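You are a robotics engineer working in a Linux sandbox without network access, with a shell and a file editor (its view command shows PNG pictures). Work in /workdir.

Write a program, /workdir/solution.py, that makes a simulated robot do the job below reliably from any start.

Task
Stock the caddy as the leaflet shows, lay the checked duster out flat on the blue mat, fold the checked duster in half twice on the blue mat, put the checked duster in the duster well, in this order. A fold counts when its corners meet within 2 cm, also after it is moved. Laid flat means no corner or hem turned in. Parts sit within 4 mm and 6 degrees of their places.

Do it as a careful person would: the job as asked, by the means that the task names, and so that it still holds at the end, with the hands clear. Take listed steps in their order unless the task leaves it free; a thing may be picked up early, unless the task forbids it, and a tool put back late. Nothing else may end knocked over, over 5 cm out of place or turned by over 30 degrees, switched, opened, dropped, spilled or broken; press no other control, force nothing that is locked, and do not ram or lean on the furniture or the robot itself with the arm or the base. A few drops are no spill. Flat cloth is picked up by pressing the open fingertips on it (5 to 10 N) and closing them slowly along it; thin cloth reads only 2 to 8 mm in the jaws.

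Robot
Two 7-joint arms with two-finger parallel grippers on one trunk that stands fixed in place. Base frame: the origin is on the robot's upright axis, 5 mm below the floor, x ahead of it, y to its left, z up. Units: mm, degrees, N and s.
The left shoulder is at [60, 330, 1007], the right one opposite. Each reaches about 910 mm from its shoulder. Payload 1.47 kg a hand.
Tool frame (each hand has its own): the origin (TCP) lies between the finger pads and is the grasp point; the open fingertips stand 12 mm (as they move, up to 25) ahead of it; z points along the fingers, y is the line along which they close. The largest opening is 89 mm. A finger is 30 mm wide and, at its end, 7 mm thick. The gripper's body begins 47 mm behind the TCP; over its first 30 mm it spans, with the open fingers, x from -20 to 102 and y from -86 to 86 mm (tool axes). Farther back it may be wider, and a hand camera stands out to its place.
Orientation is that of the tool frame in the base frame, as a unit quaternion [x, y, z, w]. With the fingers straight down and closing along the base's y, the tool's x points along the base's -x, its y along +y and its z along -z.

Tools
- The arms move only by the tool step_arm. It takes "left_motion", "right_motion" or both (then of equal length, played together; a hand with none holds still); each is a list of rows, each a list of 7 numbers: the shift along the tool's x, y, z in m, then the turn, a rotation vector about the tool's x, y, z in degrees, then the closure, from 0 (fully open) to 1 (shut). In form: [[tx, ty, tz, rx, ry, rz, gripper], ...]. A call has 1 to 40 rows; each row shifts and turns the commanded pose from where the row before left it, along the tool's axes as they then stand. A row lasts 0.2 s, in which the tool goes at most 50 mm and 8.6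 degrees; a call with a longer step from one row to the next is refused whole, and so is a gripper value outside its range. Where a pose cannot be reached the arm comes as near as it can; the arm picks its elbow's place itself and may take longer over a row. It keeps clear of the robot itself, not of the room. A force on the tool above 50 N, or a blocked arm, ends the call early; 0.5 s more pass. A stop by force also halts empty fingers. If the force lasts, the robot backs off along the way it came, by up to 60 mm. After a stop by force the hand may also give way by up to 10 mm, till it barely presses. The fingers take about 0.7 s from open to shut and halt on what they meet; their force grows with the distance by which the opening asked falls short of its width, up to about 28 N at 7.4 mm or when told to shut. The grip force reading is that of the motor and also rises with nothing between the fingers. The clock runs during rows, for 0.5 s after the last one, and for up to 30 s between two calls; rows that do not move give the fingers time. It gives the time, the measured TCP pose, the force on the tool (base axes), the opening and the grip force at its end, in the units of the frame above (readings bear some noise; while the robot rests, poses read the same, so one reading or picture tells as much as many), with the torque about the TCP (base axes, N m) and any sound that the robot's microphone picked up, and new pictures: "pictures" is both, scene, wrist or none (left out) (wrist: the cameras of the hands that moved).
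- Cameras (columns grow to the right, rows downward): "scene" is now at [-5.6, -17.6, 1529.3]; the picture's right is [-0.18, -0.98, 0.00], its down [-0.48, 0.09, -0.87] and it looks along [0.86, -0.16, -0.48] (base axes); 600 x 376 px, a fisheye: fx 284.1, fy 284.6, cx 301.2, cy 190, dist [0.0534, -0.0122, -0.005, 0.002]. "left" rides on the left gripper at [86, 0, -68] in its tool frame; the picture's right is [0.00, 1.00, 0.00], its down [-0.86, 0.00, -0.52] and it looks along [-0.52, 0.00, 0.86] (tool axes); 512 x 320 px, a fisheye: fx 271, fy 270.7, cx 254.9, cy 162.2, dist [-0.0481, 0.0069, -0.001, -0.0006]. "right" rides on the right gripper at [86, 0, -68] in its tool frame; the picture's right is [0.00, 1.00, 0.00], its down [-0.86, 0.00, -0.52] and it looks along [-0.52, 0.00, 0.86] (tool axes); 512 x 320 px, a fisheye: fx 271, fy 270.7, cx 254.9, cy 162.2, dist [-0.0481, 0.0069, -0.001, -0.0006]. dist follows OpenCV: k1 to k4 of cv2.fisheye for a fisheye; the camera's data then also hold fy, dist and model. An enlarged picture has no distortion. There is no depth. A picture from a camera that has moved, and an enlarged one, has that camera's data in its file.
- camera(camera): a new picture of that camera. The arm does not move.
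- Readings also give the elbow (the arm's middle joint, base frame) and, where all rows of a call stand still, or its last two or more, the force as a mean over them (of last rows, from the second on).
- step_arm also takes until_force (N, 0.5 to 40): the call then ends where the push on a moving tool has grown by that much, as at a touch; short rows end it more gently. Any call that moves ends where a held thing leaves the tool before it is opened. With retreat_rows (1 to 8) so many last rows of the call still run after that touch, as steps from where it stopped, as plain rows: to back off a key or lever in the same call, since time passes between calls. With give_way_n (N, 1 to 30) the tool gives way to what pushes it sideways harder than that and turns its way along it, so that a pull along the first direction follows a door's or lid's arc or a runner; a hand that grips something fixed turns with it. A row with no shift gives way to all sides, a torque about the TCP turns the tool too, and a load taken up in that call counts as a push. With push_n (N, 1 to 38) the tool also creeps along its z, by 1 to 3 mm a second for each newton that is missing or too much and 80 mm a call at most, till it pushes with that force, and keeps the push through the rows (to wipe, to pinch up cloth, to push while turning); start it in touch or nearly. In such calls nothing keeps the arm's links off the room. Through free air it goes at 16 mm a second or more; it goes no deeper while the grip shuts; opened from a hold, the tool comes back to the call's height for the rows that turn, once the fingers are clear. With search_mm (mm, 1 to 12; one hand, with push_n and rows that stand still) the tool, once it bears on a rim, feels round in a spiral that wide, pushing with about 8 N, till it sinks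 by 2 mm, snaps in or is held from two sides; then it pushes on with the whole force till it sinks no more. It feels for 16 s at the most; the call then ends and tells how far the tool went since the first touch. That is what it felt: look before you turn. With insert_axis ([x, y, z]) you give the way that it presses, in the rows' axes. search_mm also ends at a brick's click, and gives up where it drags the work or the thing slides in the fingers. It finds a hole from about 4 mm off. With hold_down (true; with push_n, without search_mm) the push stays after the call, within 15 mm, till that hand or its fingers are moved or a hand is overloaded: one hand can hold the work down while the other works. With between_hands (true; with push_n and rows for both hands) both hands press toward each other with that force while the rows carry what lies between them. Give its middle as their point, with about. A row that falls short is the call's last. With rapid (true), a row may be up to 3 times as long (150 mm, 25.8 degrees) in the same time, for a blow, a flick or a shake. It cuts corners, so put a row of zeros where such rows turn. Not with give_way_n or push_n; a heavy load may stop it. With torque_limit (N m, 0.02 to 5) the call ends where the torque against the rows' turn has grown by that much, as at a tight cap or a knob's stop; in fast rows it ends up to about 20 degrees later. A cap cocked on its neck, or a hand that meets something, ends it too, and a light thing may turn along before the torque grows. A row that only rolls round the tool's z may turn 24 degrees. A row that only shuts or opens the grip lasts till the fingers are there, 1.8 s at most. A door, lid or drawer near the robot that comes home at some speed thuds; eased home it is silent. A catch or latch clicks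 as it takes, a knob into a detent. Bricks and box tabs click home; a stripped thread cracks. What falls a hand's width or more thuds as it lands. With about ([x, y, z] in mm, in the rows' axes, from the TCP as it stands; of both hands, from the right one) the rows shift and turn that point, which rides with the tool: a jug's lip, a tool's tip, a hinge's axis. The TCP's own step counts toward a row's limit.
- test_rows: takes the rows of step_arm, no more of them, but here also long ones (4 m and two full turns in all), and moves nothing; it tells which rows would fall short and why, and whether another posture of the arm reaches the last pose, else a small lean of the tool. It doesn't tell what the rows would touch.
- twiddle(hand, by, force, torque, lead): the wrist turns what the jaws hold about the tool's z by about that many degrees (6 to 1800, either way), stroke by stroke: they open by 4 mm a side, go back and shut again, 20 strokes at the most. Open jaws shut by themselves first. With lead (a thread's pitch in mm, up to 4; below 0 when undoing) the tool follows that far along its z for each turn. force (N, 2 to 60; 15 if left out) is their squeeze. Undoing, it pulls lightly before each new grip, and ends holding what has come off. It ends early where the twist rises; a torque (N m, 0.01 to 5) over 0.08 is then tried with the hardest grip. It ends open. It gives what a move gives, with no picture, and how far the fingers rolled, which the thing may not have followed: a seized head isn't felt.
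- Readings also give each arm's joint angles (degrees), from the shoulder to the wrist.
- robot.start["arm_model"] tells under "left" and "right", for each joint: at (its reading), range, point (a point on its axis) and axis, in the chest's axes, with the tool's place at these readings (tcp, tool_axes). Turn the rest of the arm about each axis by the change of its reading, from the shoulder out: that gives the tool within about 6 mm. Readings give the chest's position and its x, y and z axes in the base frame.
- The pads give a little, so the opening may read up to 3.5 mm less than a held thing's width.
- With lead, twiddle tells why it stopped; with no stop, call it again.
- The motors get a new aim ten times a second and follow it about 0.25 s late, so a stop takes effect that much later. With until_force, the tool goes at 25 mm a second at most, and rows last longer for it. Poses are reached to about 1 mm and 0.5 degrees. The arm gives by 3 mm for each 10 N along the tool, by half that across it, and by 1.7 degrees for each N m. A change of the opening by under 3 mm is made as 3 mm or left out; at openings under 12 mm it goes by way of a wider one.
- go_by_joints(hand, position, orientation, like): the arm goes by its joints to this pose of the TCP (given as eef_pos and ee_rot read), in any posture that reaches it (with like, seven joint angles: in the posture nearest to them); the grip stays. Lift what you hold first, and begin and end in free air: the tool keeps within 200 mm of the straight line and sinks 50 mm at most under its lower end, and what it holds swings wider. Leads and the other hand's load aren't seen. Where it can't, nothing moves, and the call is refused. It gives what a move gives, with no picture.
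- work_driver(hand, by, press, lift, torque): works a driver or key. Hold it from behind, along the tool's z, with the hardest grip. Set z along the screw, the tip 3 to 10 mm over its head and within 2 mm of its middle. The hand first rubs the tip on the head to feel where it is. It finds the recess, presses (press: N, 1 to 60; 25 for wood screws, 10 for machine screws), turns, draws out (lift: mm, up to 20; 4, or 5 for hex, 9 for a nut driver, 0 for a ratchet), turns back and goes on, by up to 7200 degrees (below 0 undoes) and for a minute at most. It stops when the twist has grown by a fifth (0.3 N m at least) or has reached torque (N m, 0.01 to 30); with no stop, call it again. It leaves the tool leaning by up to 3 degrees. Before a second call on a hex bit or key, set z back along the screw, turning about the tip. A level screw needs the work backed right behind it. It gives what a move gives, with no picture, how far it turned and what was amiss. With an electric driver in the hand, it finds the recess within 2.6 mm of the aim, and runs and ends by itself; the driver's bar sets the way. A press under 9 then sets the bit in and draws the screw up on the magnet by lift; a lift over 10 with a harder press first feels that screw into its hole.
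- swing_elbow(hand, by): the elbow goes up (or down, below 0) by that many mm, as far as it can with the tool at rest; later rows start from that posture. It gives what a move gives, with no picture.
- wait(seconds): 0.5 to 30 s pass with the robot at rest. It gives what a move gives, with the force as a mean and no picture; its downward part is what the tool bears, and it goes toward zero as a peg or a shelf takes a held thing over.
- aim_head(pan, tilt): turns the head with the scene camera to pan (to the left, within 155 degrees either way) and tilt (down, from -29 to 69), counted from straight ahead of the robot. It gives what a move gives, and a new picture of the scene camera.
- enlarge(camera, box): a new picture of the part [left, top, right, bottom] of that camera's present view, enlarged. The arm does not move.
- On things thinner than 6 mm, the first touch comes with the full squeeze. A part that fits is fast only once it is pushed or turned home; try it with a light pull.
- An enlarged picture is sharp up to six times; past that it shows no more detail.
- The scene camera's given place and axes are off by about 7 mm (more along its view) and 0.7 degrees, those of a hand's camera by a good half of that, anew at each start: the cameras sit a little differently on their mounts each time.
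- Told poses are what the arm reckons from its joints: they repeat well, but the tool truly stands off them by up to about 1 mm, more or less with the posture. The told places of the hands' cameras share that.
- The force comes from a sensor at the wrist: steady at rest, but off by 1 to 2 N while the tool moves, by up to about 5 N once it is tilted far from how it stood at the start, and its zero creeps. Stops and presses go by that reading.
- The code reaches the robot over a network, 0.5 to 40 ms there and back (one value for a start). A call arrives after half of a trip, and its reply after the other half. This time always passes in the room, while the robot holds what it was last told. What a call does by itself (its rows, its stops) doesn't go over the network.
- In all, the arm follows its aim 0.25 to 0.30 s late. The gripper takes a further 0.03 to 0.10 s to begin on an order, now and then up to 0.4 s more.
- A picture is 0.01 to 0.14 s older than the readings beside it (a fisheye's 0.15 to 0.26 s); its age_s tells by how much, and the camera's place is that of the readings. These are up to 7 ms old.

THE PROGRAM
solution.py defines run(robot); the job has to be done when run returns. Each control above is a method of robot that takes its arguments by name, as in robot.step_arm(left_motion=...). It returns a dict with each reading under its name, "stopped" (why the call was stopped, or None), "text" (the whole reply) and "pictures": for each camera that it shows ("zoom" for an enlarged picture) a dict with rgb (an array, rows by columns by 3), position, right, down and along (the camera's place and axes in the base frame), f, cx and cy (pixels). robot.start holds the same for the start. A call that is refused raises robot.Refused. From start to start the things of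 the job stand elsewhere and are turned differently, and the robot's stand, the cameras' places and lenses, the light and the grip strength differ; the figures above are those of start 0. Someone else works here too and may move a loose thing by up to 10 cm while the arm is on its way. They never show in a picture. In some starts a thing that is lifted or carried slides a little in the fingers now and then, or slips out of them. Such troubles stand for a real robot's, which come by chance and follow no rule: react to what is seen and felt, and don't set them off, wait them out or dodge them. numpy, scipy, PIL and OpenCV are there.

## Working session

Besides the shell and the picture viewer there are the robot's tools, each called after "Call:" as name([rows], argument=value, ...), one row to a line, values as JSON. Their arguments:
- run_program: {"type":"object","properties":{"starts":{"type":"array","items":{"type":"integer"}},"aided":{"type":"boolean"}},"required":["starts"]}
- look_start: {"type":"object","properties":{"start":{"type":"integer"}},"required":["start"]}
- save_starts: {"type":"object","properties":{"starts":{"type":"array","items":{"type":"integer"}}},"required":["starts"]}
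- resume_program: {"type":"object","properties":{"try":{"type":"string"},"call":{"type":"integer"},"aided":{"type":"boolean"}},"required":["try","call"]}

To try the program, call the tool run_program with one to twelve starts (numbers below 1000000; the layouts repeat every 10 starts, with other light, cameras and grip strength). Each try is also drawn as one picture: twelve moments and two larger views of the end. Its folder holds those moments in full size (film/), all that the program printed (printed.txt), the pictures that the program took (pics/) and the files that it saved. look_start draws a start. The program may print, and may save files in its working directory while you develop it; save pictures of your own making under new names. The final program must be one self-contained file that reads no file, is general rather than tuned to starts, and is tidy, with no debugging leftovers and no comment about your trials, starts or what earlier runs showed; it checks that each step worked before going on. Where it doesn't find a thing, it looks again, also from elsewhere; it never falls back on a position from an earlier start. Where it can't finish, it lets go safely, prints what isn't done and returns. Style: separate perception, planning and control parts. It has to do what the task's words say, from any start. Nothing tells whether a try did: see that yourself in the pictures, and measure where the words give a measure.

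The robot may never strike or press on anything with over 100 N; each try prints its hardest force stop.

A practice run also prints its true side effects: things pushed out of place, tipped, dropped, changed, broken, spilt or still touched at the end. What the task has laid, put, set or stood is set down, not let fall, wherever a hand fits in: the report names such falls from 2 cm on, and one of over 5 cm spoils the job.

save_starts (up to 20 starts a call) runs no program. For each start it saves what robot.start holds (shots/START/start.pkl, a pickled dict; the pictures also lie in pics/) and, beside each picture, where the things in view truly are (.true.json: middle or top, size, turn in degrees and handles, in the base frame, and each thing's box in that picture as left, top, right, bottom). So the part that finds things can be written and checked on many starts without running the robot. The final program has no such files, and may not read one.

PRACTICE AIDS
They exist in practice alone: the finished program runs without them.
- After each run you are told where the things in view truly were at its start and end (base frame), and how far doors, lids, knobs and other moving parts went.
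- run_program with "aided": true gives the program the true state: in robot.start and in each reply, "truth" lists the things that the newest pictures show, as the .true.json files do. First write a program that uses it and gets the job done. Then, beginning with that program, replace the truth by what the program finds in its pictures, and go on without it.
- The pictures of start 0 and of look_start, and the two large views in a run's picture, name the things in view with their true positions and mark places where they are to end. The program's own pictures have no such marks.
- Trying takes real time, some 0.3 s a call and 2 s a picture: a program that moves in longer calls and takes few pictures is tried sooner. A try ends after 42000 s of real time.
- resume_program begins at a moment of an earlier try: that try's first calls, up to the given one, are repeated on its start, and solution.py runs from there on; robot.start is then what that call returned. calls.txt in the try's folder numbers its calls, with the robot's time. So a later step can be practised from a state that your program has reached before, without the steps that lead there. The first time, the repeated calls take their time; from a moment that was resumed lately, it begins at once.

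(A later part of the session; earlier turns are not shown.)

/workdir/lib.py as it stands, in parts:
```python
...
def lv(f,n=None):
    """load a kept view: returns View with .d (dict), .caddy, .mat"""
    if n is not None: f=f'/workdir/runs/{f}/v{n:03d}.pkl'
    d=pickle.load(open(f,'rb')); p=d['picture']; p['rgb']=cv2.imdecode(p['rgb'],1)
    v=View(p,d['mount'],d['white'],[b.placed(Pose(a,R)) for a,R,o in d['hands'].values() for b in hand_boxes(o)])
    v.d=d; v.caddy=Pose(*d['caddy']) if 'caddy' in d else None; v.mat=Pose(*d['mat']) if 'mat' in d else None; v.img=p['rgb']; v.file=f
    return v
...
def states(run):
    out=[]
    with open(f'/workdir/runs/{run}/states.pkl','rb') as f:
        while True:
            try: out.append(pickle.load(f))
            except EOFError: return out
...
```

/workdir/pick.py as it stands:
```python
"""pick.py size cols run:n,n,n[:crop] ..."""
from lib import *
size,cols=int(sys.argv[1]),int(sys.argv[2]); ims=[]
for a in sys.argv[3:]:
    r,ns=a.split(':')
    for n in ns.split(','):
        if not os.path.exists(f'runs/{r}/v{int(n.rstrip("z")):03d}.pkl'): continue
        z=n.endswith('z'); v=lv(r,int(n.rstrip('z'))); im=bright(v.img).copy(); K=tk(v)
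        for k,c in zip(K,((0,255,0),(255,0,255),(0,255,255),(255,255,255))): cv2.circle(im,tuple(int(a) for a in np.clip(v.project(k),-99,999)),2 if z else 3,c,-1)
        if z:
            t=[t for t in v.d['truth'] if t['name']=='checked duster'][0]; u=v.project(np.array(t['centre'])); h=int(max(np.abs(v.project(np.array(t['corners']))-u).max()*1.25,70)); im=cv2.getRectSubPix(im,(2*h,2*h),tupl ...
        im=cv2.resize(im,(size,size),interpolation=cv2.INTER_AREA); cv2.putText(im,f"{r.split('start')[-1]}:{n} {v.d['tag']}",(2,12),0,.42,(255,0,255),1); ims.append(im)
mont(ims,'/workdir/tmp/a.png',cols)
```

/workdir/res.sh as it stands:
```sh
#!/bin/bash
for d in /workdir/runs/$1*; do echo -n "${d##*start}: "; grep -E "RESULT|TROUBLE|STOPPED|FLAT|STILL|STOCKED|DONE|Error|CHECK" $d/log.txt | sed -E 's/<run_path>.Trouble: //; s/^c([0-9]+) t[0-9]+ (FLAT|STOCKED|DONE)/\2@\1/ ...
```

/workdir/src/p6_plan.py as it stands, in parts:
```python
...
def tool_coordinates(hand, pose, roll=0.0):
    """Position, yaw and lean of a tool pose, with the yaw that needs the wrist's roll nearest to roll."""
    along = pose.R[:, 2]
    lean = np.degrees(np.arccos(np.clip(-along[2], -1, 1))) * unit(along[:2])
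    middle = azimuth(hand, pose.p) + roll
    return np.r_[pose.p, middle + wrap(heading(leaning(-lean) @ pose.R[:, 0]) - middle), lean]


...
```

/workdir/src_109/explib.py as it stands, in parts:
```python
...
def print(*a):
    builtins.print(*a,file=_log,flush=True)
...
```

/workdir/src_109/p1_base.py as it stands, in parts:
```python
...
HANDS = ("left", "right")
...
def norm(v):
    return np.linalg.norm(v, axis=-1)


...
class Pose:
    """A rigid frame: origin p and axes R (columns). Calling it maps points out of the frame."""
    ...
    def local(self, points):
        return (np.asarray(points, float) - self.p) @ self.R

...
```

Call:
run_program(starts=[150,151,152,153,154,155,156,157,158,159,161,163])

```text
start 150: the program ran to its end; ended at 1183 s after 578 calls; force stops 0; side effects: none; picture: runs/110_start150/film.png
truly, at the start (base frame, mm): chalk carton middle [568.0, 447.0, 799.0], turned -89.0 degrees; chalk carton middle [570.0, 359.0, 799.0], turned -89.0 degrees; chalk carton middle [572.0, 271.0, 799.0], turned -89.0 degrees; chalk carton middle [574.0, 183.0, 799.0], turned -89.0 degrees; board rubber middle [586.0, -2.0, 774.0], turned 9.0 degrees; chalk holder middle [730.0, 17.0, 808.0], turned -89.0 degrees; checked duster middle [722.0, -270.0, 763.0], its own corners [[716.0, -217.0, 746.0], [643.0, -245.0, 762.0], [757.0, -409.0, 746.0], [777.0, -230.0, 748.0]], 25% lying open; blue mat top [723.0, -257.0, 745.0], turned -89.0 degrees; duster well top [747.0, 172.0, 761.0], turned -89.0 degrees; caddy kit board middle [697.0, 242.0, 763.0], turned -89.0 degrees; blackboard caddy middle [745.0, 243.0, 774.0], turned -89.0 degrees
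truly, at the end (base frame, mm): chalk carton middle [767.0, 387.0, 804.0], turned -89.0 degrees; chalk carton middle [662.0, 384.0, 804.0], turned -88.0 degrees; chalk carton middle [818.0, 388.0, 804.0], turned -89.0 degrees; chalk carton middle [714.0, 386.0, 804.0], turned -89.0 degrees; board rubber middle [790.0, 310.0, 779.0], turned 91.0 degrees; chalk holder middle [676.0, 307.0, 815.0], turned -56.0 degrees; checked duster middle [745.0, 173.0, 767.0], its own corners [[825.0, 232.0, 763.0], [824.0, 226.0, 764.0], [821.0, 230.0, 765.0], [821.0, 231.0, 766.0]], 24% lying open; blue mat top [723.0, -257.0, 745.0], turned -89.0 degrees; duster well top [747.0, 172.0, 761.0], turned -89.0 degrees

start 151: the program ran to its end; ended at 1304 s after 627 calls; force stops 0; side effects: none; picture: runs/110_start151/film.png
truly, at the start (base frame, mm): chalk carton middle [597.0, 462.0, 785.0], turned -95.0 degrees; chalk carton middle [589.0, 375.0, 785.0], turned -95.0 degrees; chalk carton middle [581.0, 287.0, 785.0], turned -95.0 degrees; chalk carton middle [573.0, 200.0, 785.0], turned -95.0 degrees; board rubber middle [565.0, 11.0, 761.0], turned 162.0 degrees; chalk holder middle [710.0, 16.0, 795.0], turned -95.0 degrees; checked duster middle [660.0, -279.0, 747.0], its own corners [[650.0, -219.0, 733.0], [578.0, -249.0, 738.0], [689.0, -395.0, 733.0], [711.0, -234.0, 734.0]], 30% lying open; blue mat top [672.0, -255.0, 732.0], turned -95.0 degrees; duster well top [744.0, 169.0, 748.0], turned -95.0 degrees
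truly, at the end (base frame, mm): chalk carton middle [787.0, 381.0, 790.0], turned -96.0 degrees; chalk carton middle [684.0, 390.0, 790.0], turned -95.0 degrees; chalk carton middle [839.0, 376.0, 790.0], turned -96.0 degrees; chalk carton middle [735.0, 385.0, 790.0], turned -95.0 degrees; board rubber middle [801.0, 301.0, 766.0], turned -95.0 degrees; chalk holder middle [689.0, 311.0, 802.0], turned -79.0 degrees; checked duster middle [752.0, 173.0, 754.0], its own corners [[823.0, 224.0, 758.0], [830.0, 221.0, 753.0], [820.0, 230.0, 767.0], [829.0, 219.0, 754.0]], 26% lying open; blue mat top [672.0, -255.0, 732.0], turned -95.0 degrees; duster well top [744.0, 169.0, 748.0], turned -95.0 degrees

start 152: the program ran to its end; ended at 948 s after 424 calls; force stops 0; side effects: none; picture: runs/110_start152/film.png
truly, at the start (base frame, mm): chalk carton middle [508.0, 498.0, 799.0], turned -104.0 degrees; chalk carton middle [542.0, 382.0, 799.0], turned -88.0 degrees; chalk carton middle [544.0, 294.0, 799.0], turned -88.0 degrees; chalk carton middle [547.0, 206.0, 799.0], turned -88.0 degrees; board rubber middle [548.0, -2.0, 773.0], turned -35.0 degrees; chalk holder middle [704.0, 40.0, 809.0], turned -88.0 degrees; checked duster middle [769.0, -246.0, 761.0], its own corners [[739.0, -202.0, 747.0], [676.0, -229.0, 758.0], [813.0, -377.0, 747.0], [809.0, -207.0, 748.0]], 30% lying open; blue mat top [699.0, -234.0, 746.0], turned -88.0 degrees; duster well top [720.0, 196.0, 762.0], turned -88.0 degrees
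truly, at the end (base frame, mm): chalk carton middle [738.0, 411.0, 804.0], turned -88.0 degrees; chalk carton middle [634.0, 408.0, 804.0], turned -88.0 degrees; chalk carton middle [790.0, 413.0, 804.0], turned -88.0 degrees; chalk carton middle [686.0, 409.0, 804.0], turned -88.0 degrees; board rubber middle [761.0, 334.0, 780.0], turned -88.0 degrees; chalk holder middle [648.0, 331.0, 816.0], turned -61.0 degrees; checked duster middle [723.0, 195.0, 766.0], its own corners [[780.0, 265.0, 764.0], [780.0, 257.0, 766.0], [790.0, 265.0, 770.0], [779.0, 263.0, 763.0]], 25% lying open; blue mat top [699.0, -234.0, 746.0], turned -88.0 degrees; duster well top [720.0, 196.0, 762.0], turned -88.0 degrees

start 153: the program ran to its end; ended at 975 s after 469 calls; force stops 0; side effects: none; picture: runs/110_start153/film.png
truly, at the start (base frame, mm): chalk carton middle [529.0, 475.0, 798.0], turned -88.0 degrees; chalk carton middle [532.0, 387.0, 798.0], turned -88.0 degrees; chalk carton middle [534.0, 299.0, 798.0], turned -88.0 degrees; chalk carton middle [537.0, 211.0, 798.0], turned -88.0 degrees; board rubber middle [542.0, 24.0, 774.0], turned 115.0 degrees; chalk holder middle [695.0, 46.0, 808.0], turned -88.0 degrees; checked duster middle [754.0, -223.0, 763.0], its own corners [[735.0, -167.0, 745.0], [668.0, -229.0, 761.0], [812.0, -297.0, 745.0], [815.0, -184.0, 745.0]], 24% lying open; blue mat top [691.0, -228.0, 745.0], turned -88.0 degrees; duster well top [711.0, 202.0, 761.0], turned -88.0 degrees; caddy kit board middle [660.0, 271.0, 762.0], turned -88.0 degrees; blackboard caddy middle [708.0, 273.0, 773.0], turned -88.0 degrees
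truly, at the end (base frame, mm): chalk carton middle [728.0, 417.0, 803.0], turned -88.0 degrees; chalk carton middle [624.0, 413.0, 803.0], turned -88.0 degrees; chalk carton middle [780.0, 419.0, 803.0], turned -88.0 degrees; chalk carton middle [676.0, 415.0, 803.0], turned -88.0 degrees; board rubber middle [752.0, 340.0, 779.0], turned 92.0 degrees; chalk holder middle [638.0, 337.0, 815.0], turned -58.0 degrees; checked duster middle [714.0, 203.0, 765.0], its own corners [[785.0, 269.0, 763.0], [783.0, 276.0, 763.0], [780.0, 274.0, 765.0], [779.0, 272.0, 762.0]], 25% lying open; blue mat top [691.0, -228.0, 745.0], turned -88.0 degrees; duster well top [711.0, 202.0, 761.0], turned -88.0 degrees

start 154: the program ran to its end; ended at 1542 s after 706 calls; force stops 0; side effects: none; picture: runs/110_start154/film.png
truly, at the start (base frame, mm): chalk carton middle [520.0, 564.0, 801.0], turned 79.0 degrees; chalk carton middle [561.0, 451.0, 801.0], turned -90.0 degrees; chalk carton middle [553.0, 174.0, 801.0], turned 165.0 degrees; chalk carton middle [562.0, 275.0, 801.0], turned -90.0 degrees; board rubber middle [626.0, 75.0, 776.0], turned 177.0 degrees; chalk holder middle [716.0, 105.0, 810.0], turned -90.0 degrees; checked duster middle [763.0, -196.0, 764.0], its own corners [[747.0, -144.0, 748.0], [671.0, -176.0, 763.0], [808.0, -312.0, 748.0], [799.0, -149.0, 753.0]], 29% lying open; blue mat top [705.0, -169.0, 747.0], turned -90.0 degrees; duster well top [735.0, 260.0, 763.0], turned -90.0 degrees; caddy kit board middle [687.0, 331.0, 765.0], turned -90.0 degrees; blackboard caddy middle [735.0, 331.0, 776.0], turned -90.0 degrees
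truly, at the end (base frame, mm): chalk carton middle [758.0, 474.0, 806.0], turned 91.0 degrees; chalk carton middle [654.0, 474.0, 806.0], turned -90.0 degrees; chalk carton middle [810.0, 475.0, 806.0], turned -90.0 degrees; chalk carton middle [705.0, 473.0, 806.0], turned -90.0 degrees; board rubber middle [780.0, 396.0, 781.0], turned -90.0 degrees; chalk holder middle [666.0, 396.0, 817.0], turned -78.0 degrees; checked duster middle [745.0, 261.0, 768.0], its own corners [[807.0, 330.0, 776.0], [810.0, 331.0, 764.0], [809.0, 330.0, 773.0], [808.0, 329.0, 774.0]], 25% lying open; blue mat top [705.0, -169.0, 747.0], turned -90.0 degrees; duster well top [735.0, 260.0, 763.0], turned -90.0 degrees

start 155: the program ran to its end; ended at 1986 s after 928 calls; force stops 4, the hardest at 76 N; side effects: none; picture: runs/110_start155/film.png
truly, at the start (base frame, mm): chalk carton middle [504.0, 570.0, 793.0], turned -85.0 degrees; chalk carton middle [511.0, 482.0, 793.0], turned -85.0 degrees; chalk carton middle [518.0, 394.0, 793.0], turned -85.0 degrees; chalk carton middle [525.0, 307.0, 793.0], turned -85.0 degrees; board rubber middle [534.0, 188.0, 768.0], turned 5.0 degrees; chalk holder middle [691.0, 149.0, 802.0], turned -85.0 degrees; checked duster middle [763.0, -131.0, 754.0], its own corners [[708.0, -100.0, 740.0], [682.0, -174.0, 755.0], [863.0, -171.0, 740.0], [773.0, -61.0, 740.0]], 29% lying open; blue mat top [700.0, -125.0, 739.0], turned -85.0 degrees; duster well top [698.0, 305.0, 755.0], turned -85.0 degrees; caddy kit board middle [645.0, 372.0, 757.0], turned -85.0 degrees; blackboard caddy middle [693.0, 376.0, 768.0], turned -85.0 degrees
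truly, at the end (base frame, mm): chalk carton middle [705.0, 521.0, 798.0], turned -86.0 degrees; chalk carton middle [602.0, 513.0, 798.0], turned -85.0 degrees; chalk carton middle [757.0, 524.0, 798.0], turned -85.0 degrees; chalk carton middle [654.0, 517.0, 798.0], turned -85.0 degrees; board rubber middle [732.0, 445.0, 773.0], turned 95.0 degrees; chalk holder middle [620.0, 437.0, 809.0], turned -70.0 degrees; checked duster middle [705.0, 303.0, 763.0], its own corners [[766.0, 376.0, 769.0], [766.0, 373.0, 763.0], [764.0, 375.0, 766.0], [769.0, 372.0, 769.0]], 25% lying open; blue mat top [700.0, -125.0, 739.0], turned -85.0 degrees; duster well top [698.0, 305.0, 755.0], turned -85.0 degrees; blackboard caddy middle [693.0, 376.0, 768.0], turned -85.0 degrees; caddy kit board middle [645.0, 372.0, 757.0], turned -85.0 degrees

start 156: the program ran to its end; ended at 1181 s after 596 calls; force stops 0; side effects: none; picture: runs/110_start156/film.png
truly, at the start (base frame, mm): chalk carton middle [547.0, 401.0, 787.0], turned -88.0 degrees; chalk carton middle [550.0, 313.0, 787.0], turned -88.0 degrees; chalk carton middle [553.0, 225.0, 787.0], turned -88.0 degrees; chalk carton middle [556.0, 137.0, 787.0], turned -88.0 degrees; board rubber middle [547.0, 33.0, 762.0], turned -35.0 degrees; chalk holder middle [715.0, -28.0, 796.0], turned -88.0 degrees; checked duster middle [699.0, -289.0, 749.0], its own corners [[682.0, -230.0, 734.0], [615.0, -273.0, 743.0], [727.0, -416.0, 734.0], [758.0, -246.0, 736.0]], 30% lying open; blue mat top [711.0, -302.0, 733.0], turned -88.0 degrees; duster well top [730.0, 128.0, 749.0], turned -88.0 degrees
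truly, at the end (base frame, mm): chalk carton middle [746.0, 343.0, 792.0], turned -88.0 degrees; chalk carton middle [643.0, 339.0, 792.0], turned -88.0 degrees; chalk carton middle [798.0, 345.0, 792.0], turned -88.0 degrees; chalk carton middle [694.0, 341.0, 792.0], turned -88.0 degrees; board rubber middle [770.0, 266.0, 767.0], turned -88.0 degrees; chalk holder middle [657.0, 262.0, 803.0], turned -72.0 degrees; checked duster middle [736.0, 129.0, 756.0], its own corners [[805.0, 200.0, 764.0], [790.0, 201.0, 761.0], [797.0, 203.0, 752.0], [801.0, 201.0, 761.0]], 25% lying open; blue mat top [711.0, -302.0, 733.0], turned -88.0 degrees; duster well top [730.0, 128.0, 749.0], turned -88.0 degrees

start 157: the program ran to its end; ended at 1078 s after 507 calls; force stops 0; side effects: none; picture: runs/110_start157/film.png
truly, at the start (base frame, mm): chalk carton middle [525.0, 593.0, 785.0], turned -86.0 degrees; chalk carton middle [531.0, 505.0, 785.0], turned -86.0 degrees; chalk carton middle [538.0, 418.0, 785.0], turned -86.0 degrees; chalk carton middle [557.0, 206.0, 785.0], turned 16.0 degrees; board rubber middle [623.0, 126.0, 758.0], turned 132.0 degrees; chalk holder middle [710.0, 172.0, 795.0], turned -86.0 degrees; checked duster middle [705.0, -111.0, 749.0], its own corners [[679.0, -59.0, 733.0], [618.0, -80.0, 740.0], [744.0, -180.0, 733.0], [738.0, -51.0, 739.0]], 26% lying open; blue mat top [719.0, -102.0, 732.0], turned -86.0 degrees; duster well top [719.0, 328.0, 748.0], turned -86.0 degrees; caddy kit board middle [665.0, 395.0, 749.0], turned -86.0 degrees; blackboard caddy middle [713.0, 399.0, 760.0], turned -86.0 degrees
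truly, at the end (base frame, mm): chalk carton middle [725.0, 545.0, 790.0], turned -86.0 degrees; chalk carton middle [622.0, 537.0, 790.0], turned -85.0 degrees; chalk carton middle [777.0, 549.0, 790.0], turned -85.0 degrees; chalk carton middle [674.0, 541.0, 790.0], turned 94.0 degrees; board rubber middle [751.0, 469.0, 766.0], turned 94.0 degrees; chalk holder middle [640.0, 460.0, 802.0], turned -39.0 degrees; checked duster middle [723.0, 329.0, 752.0], its own corners [[790.0, 395.0, 753.0], [776.0, 385.0, 754.0], [791.0, 395.0, 755.0], [790.0, 396.0, 757.0]], 24% lying open; blue mat top [719.0, -102.0, 732.0], turned -86.0 degrees; duster well top [718.0, 329.0, 748.0], turned -86.0 degrees; blackboard caddy middle [712.0, 400.0, 760.0], turned -86.0 degrees; caddy kit board middle [665.0, 395.0, 749.0], turned -86.0 degrees

start 158: the program ran to its end; ended at 1230 s after 574 calls; force stops 0; side effects: none; picture: runs/110_start158/film.png
truly, at the start (base frame, mm): chalk carton middle [549.0, 411.0, 797.0], turned -90.0 degrees; chalk carton middle [549.0, 323.0, 797.0], turned -90.0 degrees; chalk carton middle [548.0, 235.0, 797.0], turned -90.0 degrees; chalk carton middle [617.0, -106.0, 756.0], turned -18.0 degrees; board rubber middle [535.0, 66.0, 773.0], turned -162.0 degrees; chalk holder middle [699.0, -24.0, 807.0], turned -90.0 degrees; checked duster middle [716.0, -341.0, 760.0], its own corners [[682.0, -305.0, 744.0], [632.0, -352.0, 758.0], [804.0, -436.0, 744.0], [738.0, -284.0, 747.0]], 26% lying open; blue mat top [684.0, -298.0, 744.0], turned -90.0 degrees; duster well top [720.0, 131.0, 760.0], turned -90.0 degrees; caddy kit board middle [673.0, 202.0, 761.0], turned -90.0 degrees; blackboard caddy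 middle [721.0, 202.0, 772.0], turned -90.0 degrees
truly, at the end (base frame, mm): chalk carton middle [746.0, 346.0, 802.0], turned -91.0 degrees; chalk carton middle [642.0, 346.0, 802.0], turned -90.0 degrees; chalk carton middle [798.0, 344.0, 802.0], turned -91.0 degrees; chalk carton middle [695.0, 346.0, 802.0], turned -90.0 degrees; board rubber middle [767.0, 267.0, 778.0], turned -90.0 degrees; chalk holder middle [654.0, 269.0, 814.0], turned -62.0 degrees; checked duster middle [727.0, 130.0, 765.0], its own corners [[796.0, 199.0, 773.0], [787.0, 198.0, 777.0], [793.0, 199.0, 768.0], [791.0, 201.0, 767.0]], 25% lying open; blue mat top [684.0, -298.0, 744.0], turned -90.0 degrees; duster well top [721.0, 131.0, 760.0], turned -90.0 degrees

start 159: the program ran to its end; ended at 987 s after 463 calls; force stops 0; side effects: none; picture: runs/110_start159/film.png
truly, at the start (base frame, mm): chalk carton middle [485.0, 726.0, 747.0], turned 35.0 degrees; chalk carton middle [528.0, 544.0, 789.0], turned -86.0 degrees; chalk carton middle [535.0, 456.0, 789.0], turned -86.0 degrees; chalk carton middle [541.0, 368.0, 789.0], turned -86.0 degrees; board rubber middle [581.0, 165.0, 762.0], turned 116.0 degrees; chalk holder middle [707.0, 210.0, 798.0], turned -86.0 degrees; checked duster middle [790.0, -103.0, 752.0], its own corners [[773.0, -45.0, 736.0], [697.0, -81.0, 742.0], [850.0, -187.0, 736.0], [838.0, -42.0, 736.0]], 30% lying open; blue mat top [714.0, -64.0, 735.0], turned -86.0 degrees; duster well top [715.0, 366.0, 751.0], turned -86.0 degrees
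truly, at the end (base frame, mm): chalk carton middle [723.0, 583.0, 794.0], turned -86.0 degrees; chalk carton middle [620.0, 574.0, 794.0], turned -85.0 degrees; chalk carton middle [775.0, 586.0, 794.0], turned -85.0 degrees; chalk carton middle [671.0, 579.0, 794.0], turned -86.0 degrees; board rubber middle [750.0, 507.0, 769.0], turned 94.0 degrees; chalk holder middle [637.0, 498.0, 805.0], turned -115.0 degrees; checked duster middle [723.0, 365.0, 759.0], its own corners [[789.0, 440.0, 758.0], [784.0, 432.0, 757.0], [791.0, 435.0, 758.0], [786.0, 437.0, 760.0]], 25% lying open; blue mat top [714.0, -64.0, 735.0], turned -86.0 degrees; duster well top [715.0, 367.0, 751.0], turned -86.0 degrees; caddy kit board middle [662.0, 434.0, 753.0], turned -86.0 degrees; blackboard caddy middle [710.0, 438.0, 764.0], turned -86.0 degrees

start 161: the program ran to its end; ended at 1700 s after 782 calls; force stops 0; side effects: none; picture: runs/110_start161/film.png
truly, at the start (base frame, mm): chalk carton middle [597.0, 462.0, 785.0], turned -95.0 degrees; chalk carton middle [589.0, 375.0, 785.0], turned -95.0 degrees; chalk carton middle [581.0, 287.0, 785.0], turned -95.0 degrees; chalk carton middle [573.0, 200.0, 785.0], turned -95.0 degrees; board rubber middle [565.0, 11.0, 761.0], turned 162.0 degrees; chalk holder middle [710.0, 16.0, 795.0], turned -95.0 degrees; checked duster middle [660.0, -279.0, 747.0], its own corners [[650.0, -219.0, 733.0], [578.0, -249.0, 738.0], [689.0, -395.0, 733.0], [711.0, -234.0, 734.0]], 30% lying open; blue mat top [672.0, -255.0, 732.0], turned -95.0 degrees; duster well top [744.0, 169.0, 748.0], turned -95.0 degrees; caddy kit board middle [703.0, 244.0, 749.0], turned -95.0 degrees; blackboard caddy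 middle [750.0, 240.0, 760.0], turned -95.0 degrees
truly, at the end (base frame, mm): chalk carton middle [787.0, 380.0, 790.0], turned -95.0 degrees; chalk carton middle [684.0, 389.0, 790.0], turned -95.0 degrees; chalk carton middle [838.0, 375.0, 790.0], turned -95.0 degrees; chalk carton middle [734.0, 384.0, 790.0], turned -95.0 degrees; board rubber middle [801.0, 301.0, 766.0], turned -95.0 degrees; chalk holder middle [688.0, 311.0, 802.0], turned -93.0 degrees; checked duster middle [751.0, 168.0, 753.0], its own corners [[823.0, 232.0, 760.0], [816.0, 232.0, 749.0], [825.0, 227.0, 749.0], [806.0, 214.0, 754.0]], 25% lying open; blue mat top [672.0, -255.0, 732.0], turned -95.0 degrees; duster well top [744.0, 169.0, 748.0], turned -95.0 degrees

start 163: the program ran to its end; ended at 1371 s after 683 calls; force stops 0; side effects: none; picture: runs/110_start163/film.png
truly, at the start (base frame, mm): chalk carton middle [529.0, 475.0, 798.0], turned -88.0 degrees; chalk carton middle [532.0, 387.0, 798.0], turned -88.0 degrees; chalk carton middle [534.0, 299.0, 798.0], turned -88.0 degrees; chalk carton middle [537.0, 211.0, 798.0], turned -88.0 degrees; board rubber middle [542.0, 24.0, 774.0], turned 115.0 degrees; chalk holder middle [695.0, 46.0, 808.0], turned -88.0 degrees; checked duster middle [754.0, -223.0, 763.0], its own corners [[735.0, -167.0, 745.0], [668.0, -229.0, 761.0], [812.0, -297.0, 745.0], [815.0, -184.0, 745.0]], 24% lying open; blue mat top [691.0, -228.0, 745.0], turned -88.0 degrees; duster well top [711.0, 202.0, 761.0], turned -88.0 degrees; caddy kit board middle [660.0, 271.0, 762.0], turned -88.0 degrees; blackboard caddy middle [708.0, 273.0, 773.0], turned -88.0 degrees
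truly, at the end (base frame, mm): chalk carton middle [729.0, 417.0, 803.0], turned -88.0 degrees; chalk carton middle [625.0, 414.0, 803.0], turned -89.0 degrees; chalk carton middle [781.0, 419.0, 803.0], turned -88.0 degrees; chalk carton middle [677.0, 416.0, 803.0], turned -88.0 degrees; board rubber middle [752.0, 341.0, 779.0], turned 92.0 degrees; chalk holder middle [639.0, 337.0, 815.0], turned -59.0 degrees; checked duster middle [717.0, 205.0, 767.0], its own corners [[779.0, 276.0, 771.0], [783.0, 273.0, 773.0], [780.0, 274.0, 766.0], [783.0, 273.0, 761.0]], 25% lying open; blue mat top [691.0, -228.0, 745.0], turned -88.0 degrees; duster well top [711.0, 202.0, 761.0], turned -88.0 degrees
```

```bash
cd /workdir; ls runs/110_start150 | grep -v "^v[0-9]"; ./res.sh 110; python3 - <<'E'
import numpy as np
K={150:[[825,232,763],[824,226,764],[821,230,765],[821,231,766]],151:[[823,224,758],[830,221,753],[820,230,767],[829,219,754]],152:[[780,265,764],[780,257,766],[790,265,770],[779,263,763]],153:[[785,269,763],[783,276,763],[780,274,765],[779,272,762]],154:[[807,330,776],[810,331,764],[809,330,773],[808,329,774]],155:[[766,376,769],[766,373,763],[764,375,766],[769,372,769]],156:[[805,200,764],[790,201,761],[797,203,752],[801,201,761]],157:[[790,395,753],[776,385,754],[791,395,755],[790,396,757]],158:[[796,199,773],[787,198,777],[793,199,768],[791,201,767]],159:[[789,440,758],[784,432,757],[791,435,758],[786,437,760]],161:[[823,232,760],[816,232,749],[825,227,749],[806,214,754]],163:[[779,276,771],[783,273,773],[780,274,766],[783,273,761]]}
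print({s:round(float(np.linalg.norm(np.array(k)[:,None]-k,axis=-1).max()),1) for s,k in K.items()})
E
cat runs/110_*/printed.txt
```

```text
calls.txt
film
film.png
log.txt
pics
printed.txt
solution.py
states.pkl
150: c85 STOP (left hand): the held thing left the tool; the  c85 ! a move was stopped in row 5 (left hand): the held  c149 STOP (left hand): the held thing left the tool; the c149 ! a move was stopped in row 5 (left hand): the held STOCKED@187 c292 STOP (left hand): the held thing left the tool; the c372 ! the duster has been moved FLAT@419 c538 CHECK 0.30 4 2 DONE@578 
151: STOCKED@125 c147 STOP (left hand): the held thing left the tool; the c245 STOP (right hand): the held thing left the tool; th c245 ! a move was stopped in row 11 (right hand): the he c399 ! the duster has been moved FLAT@465 c587 CHECK 0.70 13 0 DONE@627 
152: STOCKED@166 FLAT@263 c383 CHECK 0.80 12 1 DONE@424 
153: STOCKED@128 FLAT@308 c428 CHECK 0.10 4 1 DONE@469 
154: c138 ! the chalk holder sits askew in the jaws STOCKED@164 c298 ! the duster has been moved FLAT@545 c665 CHECK 0.30 5 -1 DONE@706 
155: c32 STOP (left hand): the held thing left the tool; the  c32 ! a move was stopped in row 9 (left hand): the held  STOCKED@154 c219 STOP (left hand): the held thing left the tool; the c219 ! a move was stopped in row 10 (left hand): the hel c247 STOP (left hand): the force on the tool passed its  c247 ! a move was stopped in row 18 (left hand): the for c248 STOP (left hand): the force on the tool passed its  c249 STOP (left hand): the force on the tool passed its  c250 STOP (right hand): the force on the tool passed its c261 ! the duster has been moved c658 ! the duster has been moved FLAT@766 c814 STOP (right hand): the held thing left the tool; th c887 CHECK 0.50 5 0 DONE@928 
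156: STOCKED@125 c158 STOP (left hand): the held thing left the tool; the c158 ! the duster slipped out of the fingers c381 ! the right hand fell short of its aim FLAT@432 c554 CHECK 0.10 2 -2 DONE@596 
157: c142 STOP (left hand): it sank and bears again, or is he c149 ! the chalk holder sits askew in the jaws STOCKED@174 FLAT@346 c465 CHECK 0.70 6 -4 DONE@507 
158: STOCKED@148 FLAT@415 c534 CHECK 0.60 2 0 DONE@574 
159: STOCKED@145 FLAT@303 c422 CHECK -0.10 0 0 DONE@463 
161: c117 ! the chalk holder is not between the fingers STOCKED@142 c309 STOP (left hand): the held thing left the tool; the c309 ! a move was stopped in row 15 (left hand): the hel FLAT@622 c741 CHECK 1.00 4 2 DONE@782 
163: STOCKED@132 FLAT@265 c341 ! the duster has been moved c362 ! the duster has been moved c392 ! the duster has been moved c396 !! the duster's corners could not be taken FLAT@520 c642 CHECK 0.90 4 -1 DONE@683 
{150: 6.2, 151: 19.4, 152: 13.4, 153: 7.3, 154: 12.4, 155: 6.8, 156: 15.3, 157: 18.1, 158: 11.2, 159: 9.5, 161: 25.5, 163: 12.0}
```

```bash
cd /workdir && awk '{c=substr($1,2)+0} c>=205 && c<=266' runs/110_start155/log.txt | cut -c1-330; sed -n 245,252p runs/110_start155/calls.txt | cut -c1-200; python3 - <<'E'
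import sys; sys.path.insert(0,'/workdir')
from lib import *
v=lv('110_start155',60); M=v.mat
for s in states('110_start155'):
    if 243<=s['call']<=254:
        print(s['call'],[(M.local(s[h+'_eef_pos']).round().tolist(),tool_coordinates(h,Pose(s[h+'_eef_pos'],Rotation.from_quat(s[h+'_ee_rot']).as_matrix()))[3:].round().tolist(),s[h+'_opening'],s[h+'_ft_force']) for h in HANDS])
E
```

```text
c211 t493 gather 56 [[left [-151.5   72.6] [-56.   0.   0.] 37 1.60]] [[-0.6 -0.7  6.8]]
c216 t501 gather 57 [[right [87.8 35.4] [68. 12. 30.] 37 2.00]] [[2.7 0.3 6.3]]
c218 t512 width 301.92 [ 0.2  2.5 -0.4] [1.60 2.00]
c219 t515    STOPPED: stopped in row 10 (left hand): the held thing left the tool; the commanded pose is now the measured one [[ 0.7  0.5 -0.2] [ 0.4  0.5 -0.4]]
c219 t515 TROUBLE <run_path>.Trouble: a move was stopped in row 10 (left hand): the held thing left the tool; the commanded pose is now the measured one
c226 t531 LOOK 58 share 0.55 [260  90 249 293] rag 20 | 
c226 t531    pair [[[-131.  -27.] 0.52] [[102.   1.] 0.46]] 3.46 0.29
c226 t531    pair [[[-131.  -27.] 0.52] [[ -12. -254.] 0.31]] 2.73 0.02
c226 t531    pair [[[-131.  -27.] 0.52] [[  36. -253.] 0.24]] 2.66 0.01
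c233 t546 gather 59 [[left [-105.9  -35.7] [-103.   -8.  -35.] 37 2.40]] [[ 0.6 -0.6  6.6]]
c238 t556 gather 60 [[right [68.9 -6.7] [-12.  16.  -3.] 37 0.00]] [[1.7 0.5 6.1]]
c246 t569 gather 61 [[right [ 76.7 -27.8] [-12.  16.  -3.] 41 3.20]] [[0.5 1.4 6.9]]
c247 t573    STOPPED: stopped in row 18 (left hand): the force on the tool passed its limit at 58 N (the readings are from after the stop) (hand on the other arm); the comm [[-0.6 -0.8  1.9] [-1.8 -0.1 -4.9]]
c247 t573 TROUBLE <run_path>.Trouble: a move was stopped in row 18 (left hand): the force on the tool passed its limit at 58 N (the readings are from after the stop) (hand on the other arm); the commanded pose is now the measured one
c248 t576    STOPPED: stopped in row 11 (left hand): the force on the tool passed its limit at 66 N (the readings are from after the stop) (hand on the other arm); the comm [[-2.4  0.8  2.7] [1.7 0.2 5. ]]
c249 t577    STOPPED: stopped in row 5 (left hand): the force on the tool passed its limit at 76 N (the readings are from after the stop) (hand on the other arm); the comma [[0.5 2.2 5.1] [ 0.  -0.6 -2.5]]
c250 t579    STOPPED: stopped in row 7 (right hand): the force on the tool passed its limit at 76 N (the readings are from after the stop) (hand on the other arm); the comm [[-2.6  1.3  5.4] [ 0.   0.5 -3. ]]
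c252 t583    off left [ 600.  400. 1080.   -0.    0.    0.] 6.11 1.87 72.63 [6.70 15.80 -16.00 79.30 2.80 86.20 -9.80] [stops so far: 4, the hardest at 76 N]
c252 t583    off right [ 540. -590. 1100.    0.    0.    0.] 7.27 1.20 60.00 [-31.50 16.00 3.90 73.50 -1.40 91.50 -27.50] [stops so far: 4, the hardest at 76 N]
c253 t583 LOOK 62 share 0.43 [232 136 202 241] rag 20 | 
c253 t583    pair [[[-115.  176.] 0.27] [[-148.  -40.] 0.46]] 2.96 -0.03
c253 t583    pair [[[-148.  -40.] 0.46] [[ 68. -27.] 0.19]] 2.26 0.10
c253 t583    pair [[[ 68. -27.] 0.19] [[-148.  -40.] 0.46]] 2.26 0.21
c253 t583    pair [[[-115.  176.] 0.27] [[ 68. -27.] 0.19]] 2.12 -0.02
c253 t583    pair [[[-148.  -40.] 0.46] [[ 13. -62.] 0.31]] 2.03 0.10
c253 t583    pair [[[ 13. -62.] 0.31] [[-148.  -40.] 0.46]] 2.03 0.43
c253 t583    pair [[[-115.  176.] 0.27] [[59. 36.] 0.31]] 1.79 0.01
c260 t598 gather 63 [[left [-135.3  -10.2] [-48.  13. -15.] 37 4.00]] [[-0.5 -0.8  6.8]]
c261 t598 TROUBLE <run_path>.Trouble: the duster has been moved
245 567.6 s step_arm
246 568.6 s step_arm
247 573.0 s step_arm
248 575.5 s step_arm
249 577.0 s step_arm
250 578.8 s step_arm
251 580.0 s step_arm
252 583.1 s step_arm
243 [([-104.0, -32.0, 38.0], [-103.0, -8.0, -35.0], 2.4, [0.9, 0.4, -0.3]), ([89.0, -10.0, 36.0], [-12.0, 16.0, -4.0], 40.8, [0.6, 0.0, 0.3])]
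244 [([-104.0, -32.0, 38.0], [-103.0, -8.0, -35.0], 2.4, [0.8, 0.3, -0.4]), ([89.0, -10.0, 29.0], [-12.0, 16.0, -4.0], 40.8, [0.7, -0.1, 1.2])]
245 [([-105.0, -32.0, 38.0], [-103.0, -8.0, -35.0], 2.4, [0.9, 0.3, -0.4]), ([85.0, -28.0, 30.0], [-12.0, 16.0, -3.0], 3.2, [0.5, 1.4, 6.9])]
246 [([-104.0, -32.0, 38.0], [-103.0, -8.0, -35.0], 2.4, [0.8, 0.3, -0.3]), ([83.0, -31.0, 36.0], [-12.0, 16.0, -3.0], 3.2, [0.5, 0.3, -0.3])]
247 [([-125.0, 40.0, 206.0], [-17.0, 7.0, -4.0], 2.4, [-0.6, -0.8, 1.9]), ([-1.0, -11.0, 177.0], [-58.0, -3.0, -0.0], 3.2, [-1.8, -0.1, -4.9])]
248 [([-129.0, 34.0, 309.0], [-21.0, 13.0, -5.0], 2.4, [-2.4, 0.8, 2.7]), ([-14.0, -13.0, 304.0], [-58.0, -1.0, 3.0], 3.2, [1.7, 0.2, 5.0])]
249 [([-106.0, 36.0, 301.0], [-25.0, 17.0, -6.0], 2.4, [0.5, 2.2, 5.1]), ([-22.0, -17.0, 266.0], [-58.0, -7.0, 5.0], 3.2, [0.0, -0.6, -2.5])]
250 [([-90.0, 22.0, 318.0], [-30.0, 23.0, -9.0], 2.4, [-2.6, 1.3, 5.4]), ([-33.0, -19.0, 279.0], [-57.0, -9.0, 8.0], 3.2, [0.0, 0.5, -3.0])]
251 [([-99.0, 30.0, 304.0], [-30.0, 20.0, -7.0], 30.4, [5.9, 1.5, 10.5]), ([-25.0, -16.0, 277.0], [-57.0, -6.0, 8.0], 30.0, [-5.1, 0.0, -11.3])]
252 [([-55.0, 527.0, 339.0], [-1.0, -1.0, 1.0], 30.4, [0.6, 0.3, -0.1]), ([-197.0, -451.0, 368.0], [-0.0, -1.0, 0.0], 30.0, [0.0, 0.5, -0.4])]
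254 [([-124.0, -26.0, 187.0], [-48.0, 13.0, -15.0], 37.2, [0.7, 0.5, -0.4]), ([42.0, -11.0, 185.0], [-104.0, 2.0, 8.0], 37.2, [0.3, 0.5, -0.2])]
```

```bash
cd /workdir && w(){ awk -v a=$2 -v b=$3 '{c=substr($1,2)+0} c>=a && c<=b' runs/$1/log.txt | grep -v " pair " | cut -c1-${4:-200}; echo; }; w 110_start163 258 400; w 110_start156 372 384 420; w 110_start161 610 790
```

```text
c264 t544    off right [ 540. -590. 1100.    0.    0.    0.] 3.44 0.26 60.00 [-32.90 14.90 5.60 75.80 -1.40 89.20 -27.30] []
c265 t544 peek 66 [[[-159.  -88.] 8] [[120. -75.] 13] [[119. 193.] 4] [[-161.  192.] 7]]
c265 t544 misfit 3.31 8.36 True
c265 t544 FLAT
c275 t564 slid [[left 0.00 [0.9 0.6 3.3]] [right 0.00 [0.9 0.1 3.3]]]
c279 t570 LOOK 69 share 0.97 [277 286 271 293] rag 4 | 
c286 t582    off right [ 540. -590. 1100.    0.    0.    0.] 3.13 0.34 60.00 [-44.00 16.50 19.70 75.10 -5.40 89.50 -25.10] []
c289 t590 J low [[17 39 24 116 121 27 -72] [-44 16 20 75 -5 90 -25]]
c289 t590    under None  [[-219.4  113.1  -11.8] [-162.2 -359.5  331.4]] [85.00 88.90] [[0.3 0.5 0.3] [-0.4 -0.4 -0.5]]
c290 t592    scooped None  [[-224.3  112.    28.2] [-162.3 -359.6  331.4]] [85.00 88.90] [[ 0.3 -0.1  0.2] [-0.4 -0.4 -0.5]]
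c293 t596    shut [74]  [[-224.4  140.3    3.3] [-162.3 -359.5  331.4]] [2.20 88.90] [[0.2 0.1 0.4] [-0.3 -0.3 -0.5]]
c295 t603 J low [[10 37 26 119 99 32 -62] [-44 32 24 131 57 53 -62]]
c295 t603    under None  [[-224.5  140.2    3.3] [-219.6  -51.3  -11. ]] [2.20 85.00] [[0.3 0.2 0.5] [-2.9 -1.8  0.7]]
c296 t606    scooped None  [[-224.4  140.3    3.3] [-223.2  -50.5   29.1]] [2.20 85.00] [[0.2 0.2 0.5] [-0.3 -0.1 -0.6]]
c299 t610    shut [75]  [[-224.5  140.3    3.3] [-223.7  -79.7    4. ]] [2.20 2.20] [[0.4 0.2 0.3] [-0.2  0.4  3. ]]
c300 t613 J pulled [[8 19 34 134 106 31 -24] [-44 13 15 138 45 72 -26]]
c301 t613 follow 0.99
c301 t613 follow 0.99
c302 t619    down None  [[-31.1 141.   14.8] [-30.6 -78.7  15.5]] [1.40 1.40] [[0.6 0.3 0.1] [-0.3  0.2 -0.2]]
c302 t619 J down [[13 52 17 87 79 32 145] [-21 57 5 74 48 79 138]]
c307 t630 LOOK 77 share 0.48 [126 279 137 318] rag 8 | 
c315 t647 LOOK 78 share 0.51 [135 279 150 309] rag 6 | 
c320 t661 slid [[right 0.00 [ 0.  -1.1  3. ]]]
c323 t667    off right [ 540. -590. 1100.    0.    0.    0.] 3.08 0.62 60.00 [-44.70 16.50 20.60 75.50 -5.70 89.40 -25.10] []
c324 t667 LOOK 79 share 0.54 [331 153 274 144] rag 14 | 
c333 t685 slid [[right 0.00 [ 0.6 -0.7  2.1]]]
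c337 t691 LOOK 82 share 0.50 [305 151 254 145] rag 14 | 
c341 t699 TROUBLE <run_path>.Trouble: the duster has been moved
c345 t705 LOOK 85 share 0.50 [306 151 253 146] rag 14 | 
c354 t722 slid [[right 0.00 [ 0.3 -0.8  2.6]]]
c358 t728 LOOK 88 share 0.49 [303 151 248 147] rag 14 | 
c361 t736    off right [ 735.6 -176.7  860.2   12.8   19.5    4.4] 3.64 0.65 99.88 [-5.50 39.70 22.70 88.90 -23.80 35.80 14.80] []
c362 t736 TROUBLE <run_path>.Trouble: the duster has been moved
c366 t742 LOOK 91 share 0.49 [303 150 249 147] rag 13 | 
c371 t754 slid [[right 0.00 [-1.4 -0.9  3.6]]]
c375 t760 LOOK 92 share 0.54 [328 152 276 149] rag 14 | 
c384 t777 slid [[right 0.00 [0.6 0.  2.6]]]
c388 t783 LOOK 95 share 0.50 [306 150 254 148] rag 13 | 
c392 t791 TROUBLE <run_path>.Trouble: the duster has been moved
c396 t798 LOOK 98 share 0.50 [306 150 254 148] rag 13 | 
c396 t798 TROUBLE! <run_path>.Trouble: the duster's corners could not be taken
c399 t800 LOOK 99 share 0.50 [306 150 253 148] rag 14 | 

c372 t742 LOOK 84 share 0.99 [280 290 289 279] rag 10 | 
c380 t753 peek 88 [[[-168.  -82.] 0] [[112. -75.] 10] [[114. 189.] 13] [[-166.  197.] 2]]
c380 t753 misfit 12.68 7.81 True
c381 t758    off right [ 811.1 -127.4  921.1  -27.8   24.8  -13. ] 74.49 12.29 5.33 [-11.70 47.40 48.40 78.90 -60.90 58.60 66.50] [left hand out of reach, approached as far as the arm can: row 10 (row 10: the arm would meet the other arm; short by 15.0 mm and 2.0 degrees)]
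c381 t758 TROUBLE <run_path>.Trouble: the right hand fell short of its aim

c614 t1351 LOOK 122 share 1.04 [285 293 291 288] rag 9 | 
c622 t1363 peek 126 [[[-165.  -94.] 5] [[116. -94.] 11] [[135. 188.] -6] [[-154.  190.] 5]]
c622 t1363 misfit 10.61 12.83 True
c622 t1363 FLAT
c632 t1384 slid [[left 0.00 [ 0.4 -0.8  3. ]] [right 0.00 [0.5 0.7 3.1]]]
c636 t1390 LOOK 129 share 0.97 [270 291 274 288] rag 5 | 
c639 t1400    off left [ 600.  400. 1080.   -0.    0.    0.] 4.51 0.49 72.63 [-3.00 12.90 -5.60 82.80 1.70 84.30 -8.50] []
c646 t1414 J low [[11 43 30 114 106 26 -68] [-17 16 -14 75 4 89 -31]]
c646 t1414    under None  [[-218.7  116.   -10.9] [ -99.7 -345.1  339.4]] [84.70 88.90] [[ 0.2 -0.5  0.4] [-0.1  0.2  0.6]]
c647 t1416    scooped None  [[-224.8  115.    28.8] [ -99.6 -345.   339.4]] [84.70 88.90] [[ 0.3 -0.4  0.4] [0.  0.1 0.4]]
c650 t1421    shut [134]  [[-224.1  144.1    3.6] [ -99.7 -345.   339.4]] [1.50 88.90] [[ 0.4 -0.6  0.6] [-0.1  0.1  0.2]]
c652 t1428 J low [[7 40 27 116 85 34 -57] [-16 27 -7 137 74 62 -73]]
c652 t1428    under None  [[-224.1  144.1    3.6] [-219.4  -58.7  -12. ]] [1.50 84.70] [[ 0.3 -0.4  0.4] [ 0.  -0.1 -0.1]]
c653 t1430    scooped None  [[-224.1  144.2    3.6] [-224.2  -57.9   28.3]] [1.50 84.70] [[ 0.2 -0.3  0.6] [-0.4  0.   0.1]]
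c656 t1435    shut [135]  [[-224.1  144.2    3.6] [-224.4  -86.4    2.9]] [1.50 1.50] [[ 0.2 -0.4  0.7] [0.3 0.3 0.1]]
c657 t1438 J pulled [[6 21 33 133 94 36 -20] [-17 8 -16 146 52 72 -32]]
c658 t1438 follow 0.99
c658 t1438 follow 0.99
c659 t1444    down None  [[-18.8 140.2  15.2] [-19.9 -89.9  15.8]] [1.50 1.50] [[ 0.4 -0.3  0.6] [0.4 0.5 0. ]]
c659 t1444 J down [[18 57 14 80 77 33 149] [-9 54 -17 84 66 84 129]]
c664 t1456 LOOK 137 share 0.53 [145 290 152 294] rag 8 | 
c672 t1472 LOOK 138 share 0.53 [145 291 152 294] rag 8 | 
c677 t1487 slid [[right 0.00 [ 0.2 -1.1  4. ]]]
c681 t1493 LOOK 139 share 0.52 [297 144 294 144] rag 9 | 
c682 t1498    off left [ 449.9 -168.9  851.7  -52.    12.3  -15.8] 3.72 0.49 160.02 [32.10 28.60 21.40 107.10 -19.30 27.10 13.10] []
c690 t1512 slid [[right 0.00 [1.  0.1 3.4]]]
c694 t1518 LOOK 142 share 0.49 [276 144 280 145] rag 8 | 
c697 t1526    off left [ 600.  400. 1080.   -0.    0.    0.] 4.27 0.32 72.63 [-9.30 13.20 2.30 81.40 -0.70 85.20 -7.00] []
c704 t1539 J low [[-1 50 44 112 104 16 -73] [-27 14 -2 77 1 89 -29]]
c704 t1539    under None  [[-220.   110.2  -11.8] [-103.7 -344.1  340.7]] [84.70 88.90] [[0.5 0.  0.9] [-0.2  0.1  0.5]]
c705 t1542    scooped None  [[-223.9  111.3   28.8] [-103.7 -344.1  340.7]] [84.70 88.90] [[ 0.5 -0.2  0.5] [-0.3  0.2  0.4]]
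c708 t1546    shut [147]  [[-223.8  138.5    3.6] [-103.7 -344.1  340.7]] [2.40 88.90] [[ 0.8 -0.7  2.3] [-0.1 -0.2  0.5]]
c710 t1554 J low [[-5 46 42 116 78 24 -55] [-11 26 13 140 94 48 -73]]
c710 t1554    under None  [[-223.8  138.5    3.6] [-218.9   88.9  -11.8]] [2.40 84.70] [[ 0.5 -0.4  2. ] [-1.6 -0.3  0.7]]
c711 t1556    scooped None  [[-223.8  138.5    3.5] [-223.5   90.2   29. ]] [2.40 84.70] [[ 0.6 -0.3  1.9] [-0.4 -0.1  0.1]]
c714 t1561    shut [148]  [[-223.8  138.3    3.5] [-223.6   61.5    2.8]] [2.40 2.40] [[ 0.6 -0.9  1.8] [0.1 1.2 0.7]]
c715 t1563 J pulled [[-10 28 51 132 91 27 -22] [-13 2 9 155 76 59 -28]]
c716 t1563 follow 0.99
c716 t1563 follow 1.00
c717 t1570    down None  [[-28.1 128.6  16.4] [-32.9  51.9  15.3]] [2.40 2.40] [[ 0.3 -2.   0.8] [0.4 2.1 0.5]]
c717 t1570 J down [[14 58 21 80 69 32 150] [-7 46 1 96 66 64 133]]
c722 t1581 LOOK 150 share 0.26 [150 143 139 151] rag 4 | 
c727 t1595 slid [[right 0.00 [0.5 0.5 3.3]]]
c731 t1601 LOOK 151 share 0.27 [155 147 146 145] rag 5 | 
c741 t1619 CHECK 1.00 4 2
c743 t1622 LOOK 153 share 0.27 [155 147 146 145] rag 5 | 
c752 t1641 slid [[right 0.00 [-0.1  0.2  2. ]]]
c756 t1647 LOOK 156 share 0.22 [123 148 120 143] rag 5 | 
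c757 t1651    off left [ 407.  -169.2  851.7  -55.2   11.4  -16.4] 3.63 0.45 185.07 [34.90 25.00 20.70 113.60 -19.60 24.20 13.90] []
c766 t1668 J low [[3 50 41 111 106 17 -73] [-42 15 16 77 -4 88 -26]]
c766 t1668    under None  [[-218.6   99.5  -12.1] [-103.5 -345.9  338. ]] [84.70 88.40] [[0.1 0.  0.7] [-0.1  0.2  0.5]]
c767 t1670    scooped None  [[-223.5   99.6   28.5] [-103.4 -345.8  338. ]] [84.70 88.40] [[ 0.4 -0.1  0.5] [-0.5  0.   0.9]]
c770 t1677 firmed [[4.40 28.20]]
c771 t1677    shut [161]  [[-223.6  126.8    4.1] [-103.5 -345.8  338. ]] [4.40 88.40] [[0.2 0.3 3.8] [-0.3 -0.1  0.6]]
c781 t1698 caddy [-0.5  0.3 -0. ] 0.00 0.95
c781 t1698 STOCK 163 None blue:0.91S/- pink:0.91S/- yellow:0.93S/- white:0.94S/- wood:0.87S/- red:0.85S/-
c782 t1700 DONE
```

```bash
cd /workdir && python3 pick.py 300 5 110_start163:62,69,77,82,83 110_start161:122,123,124,125,126,130,131,132,133,138,143,146,151,152,162
```

```text
(no output)
```

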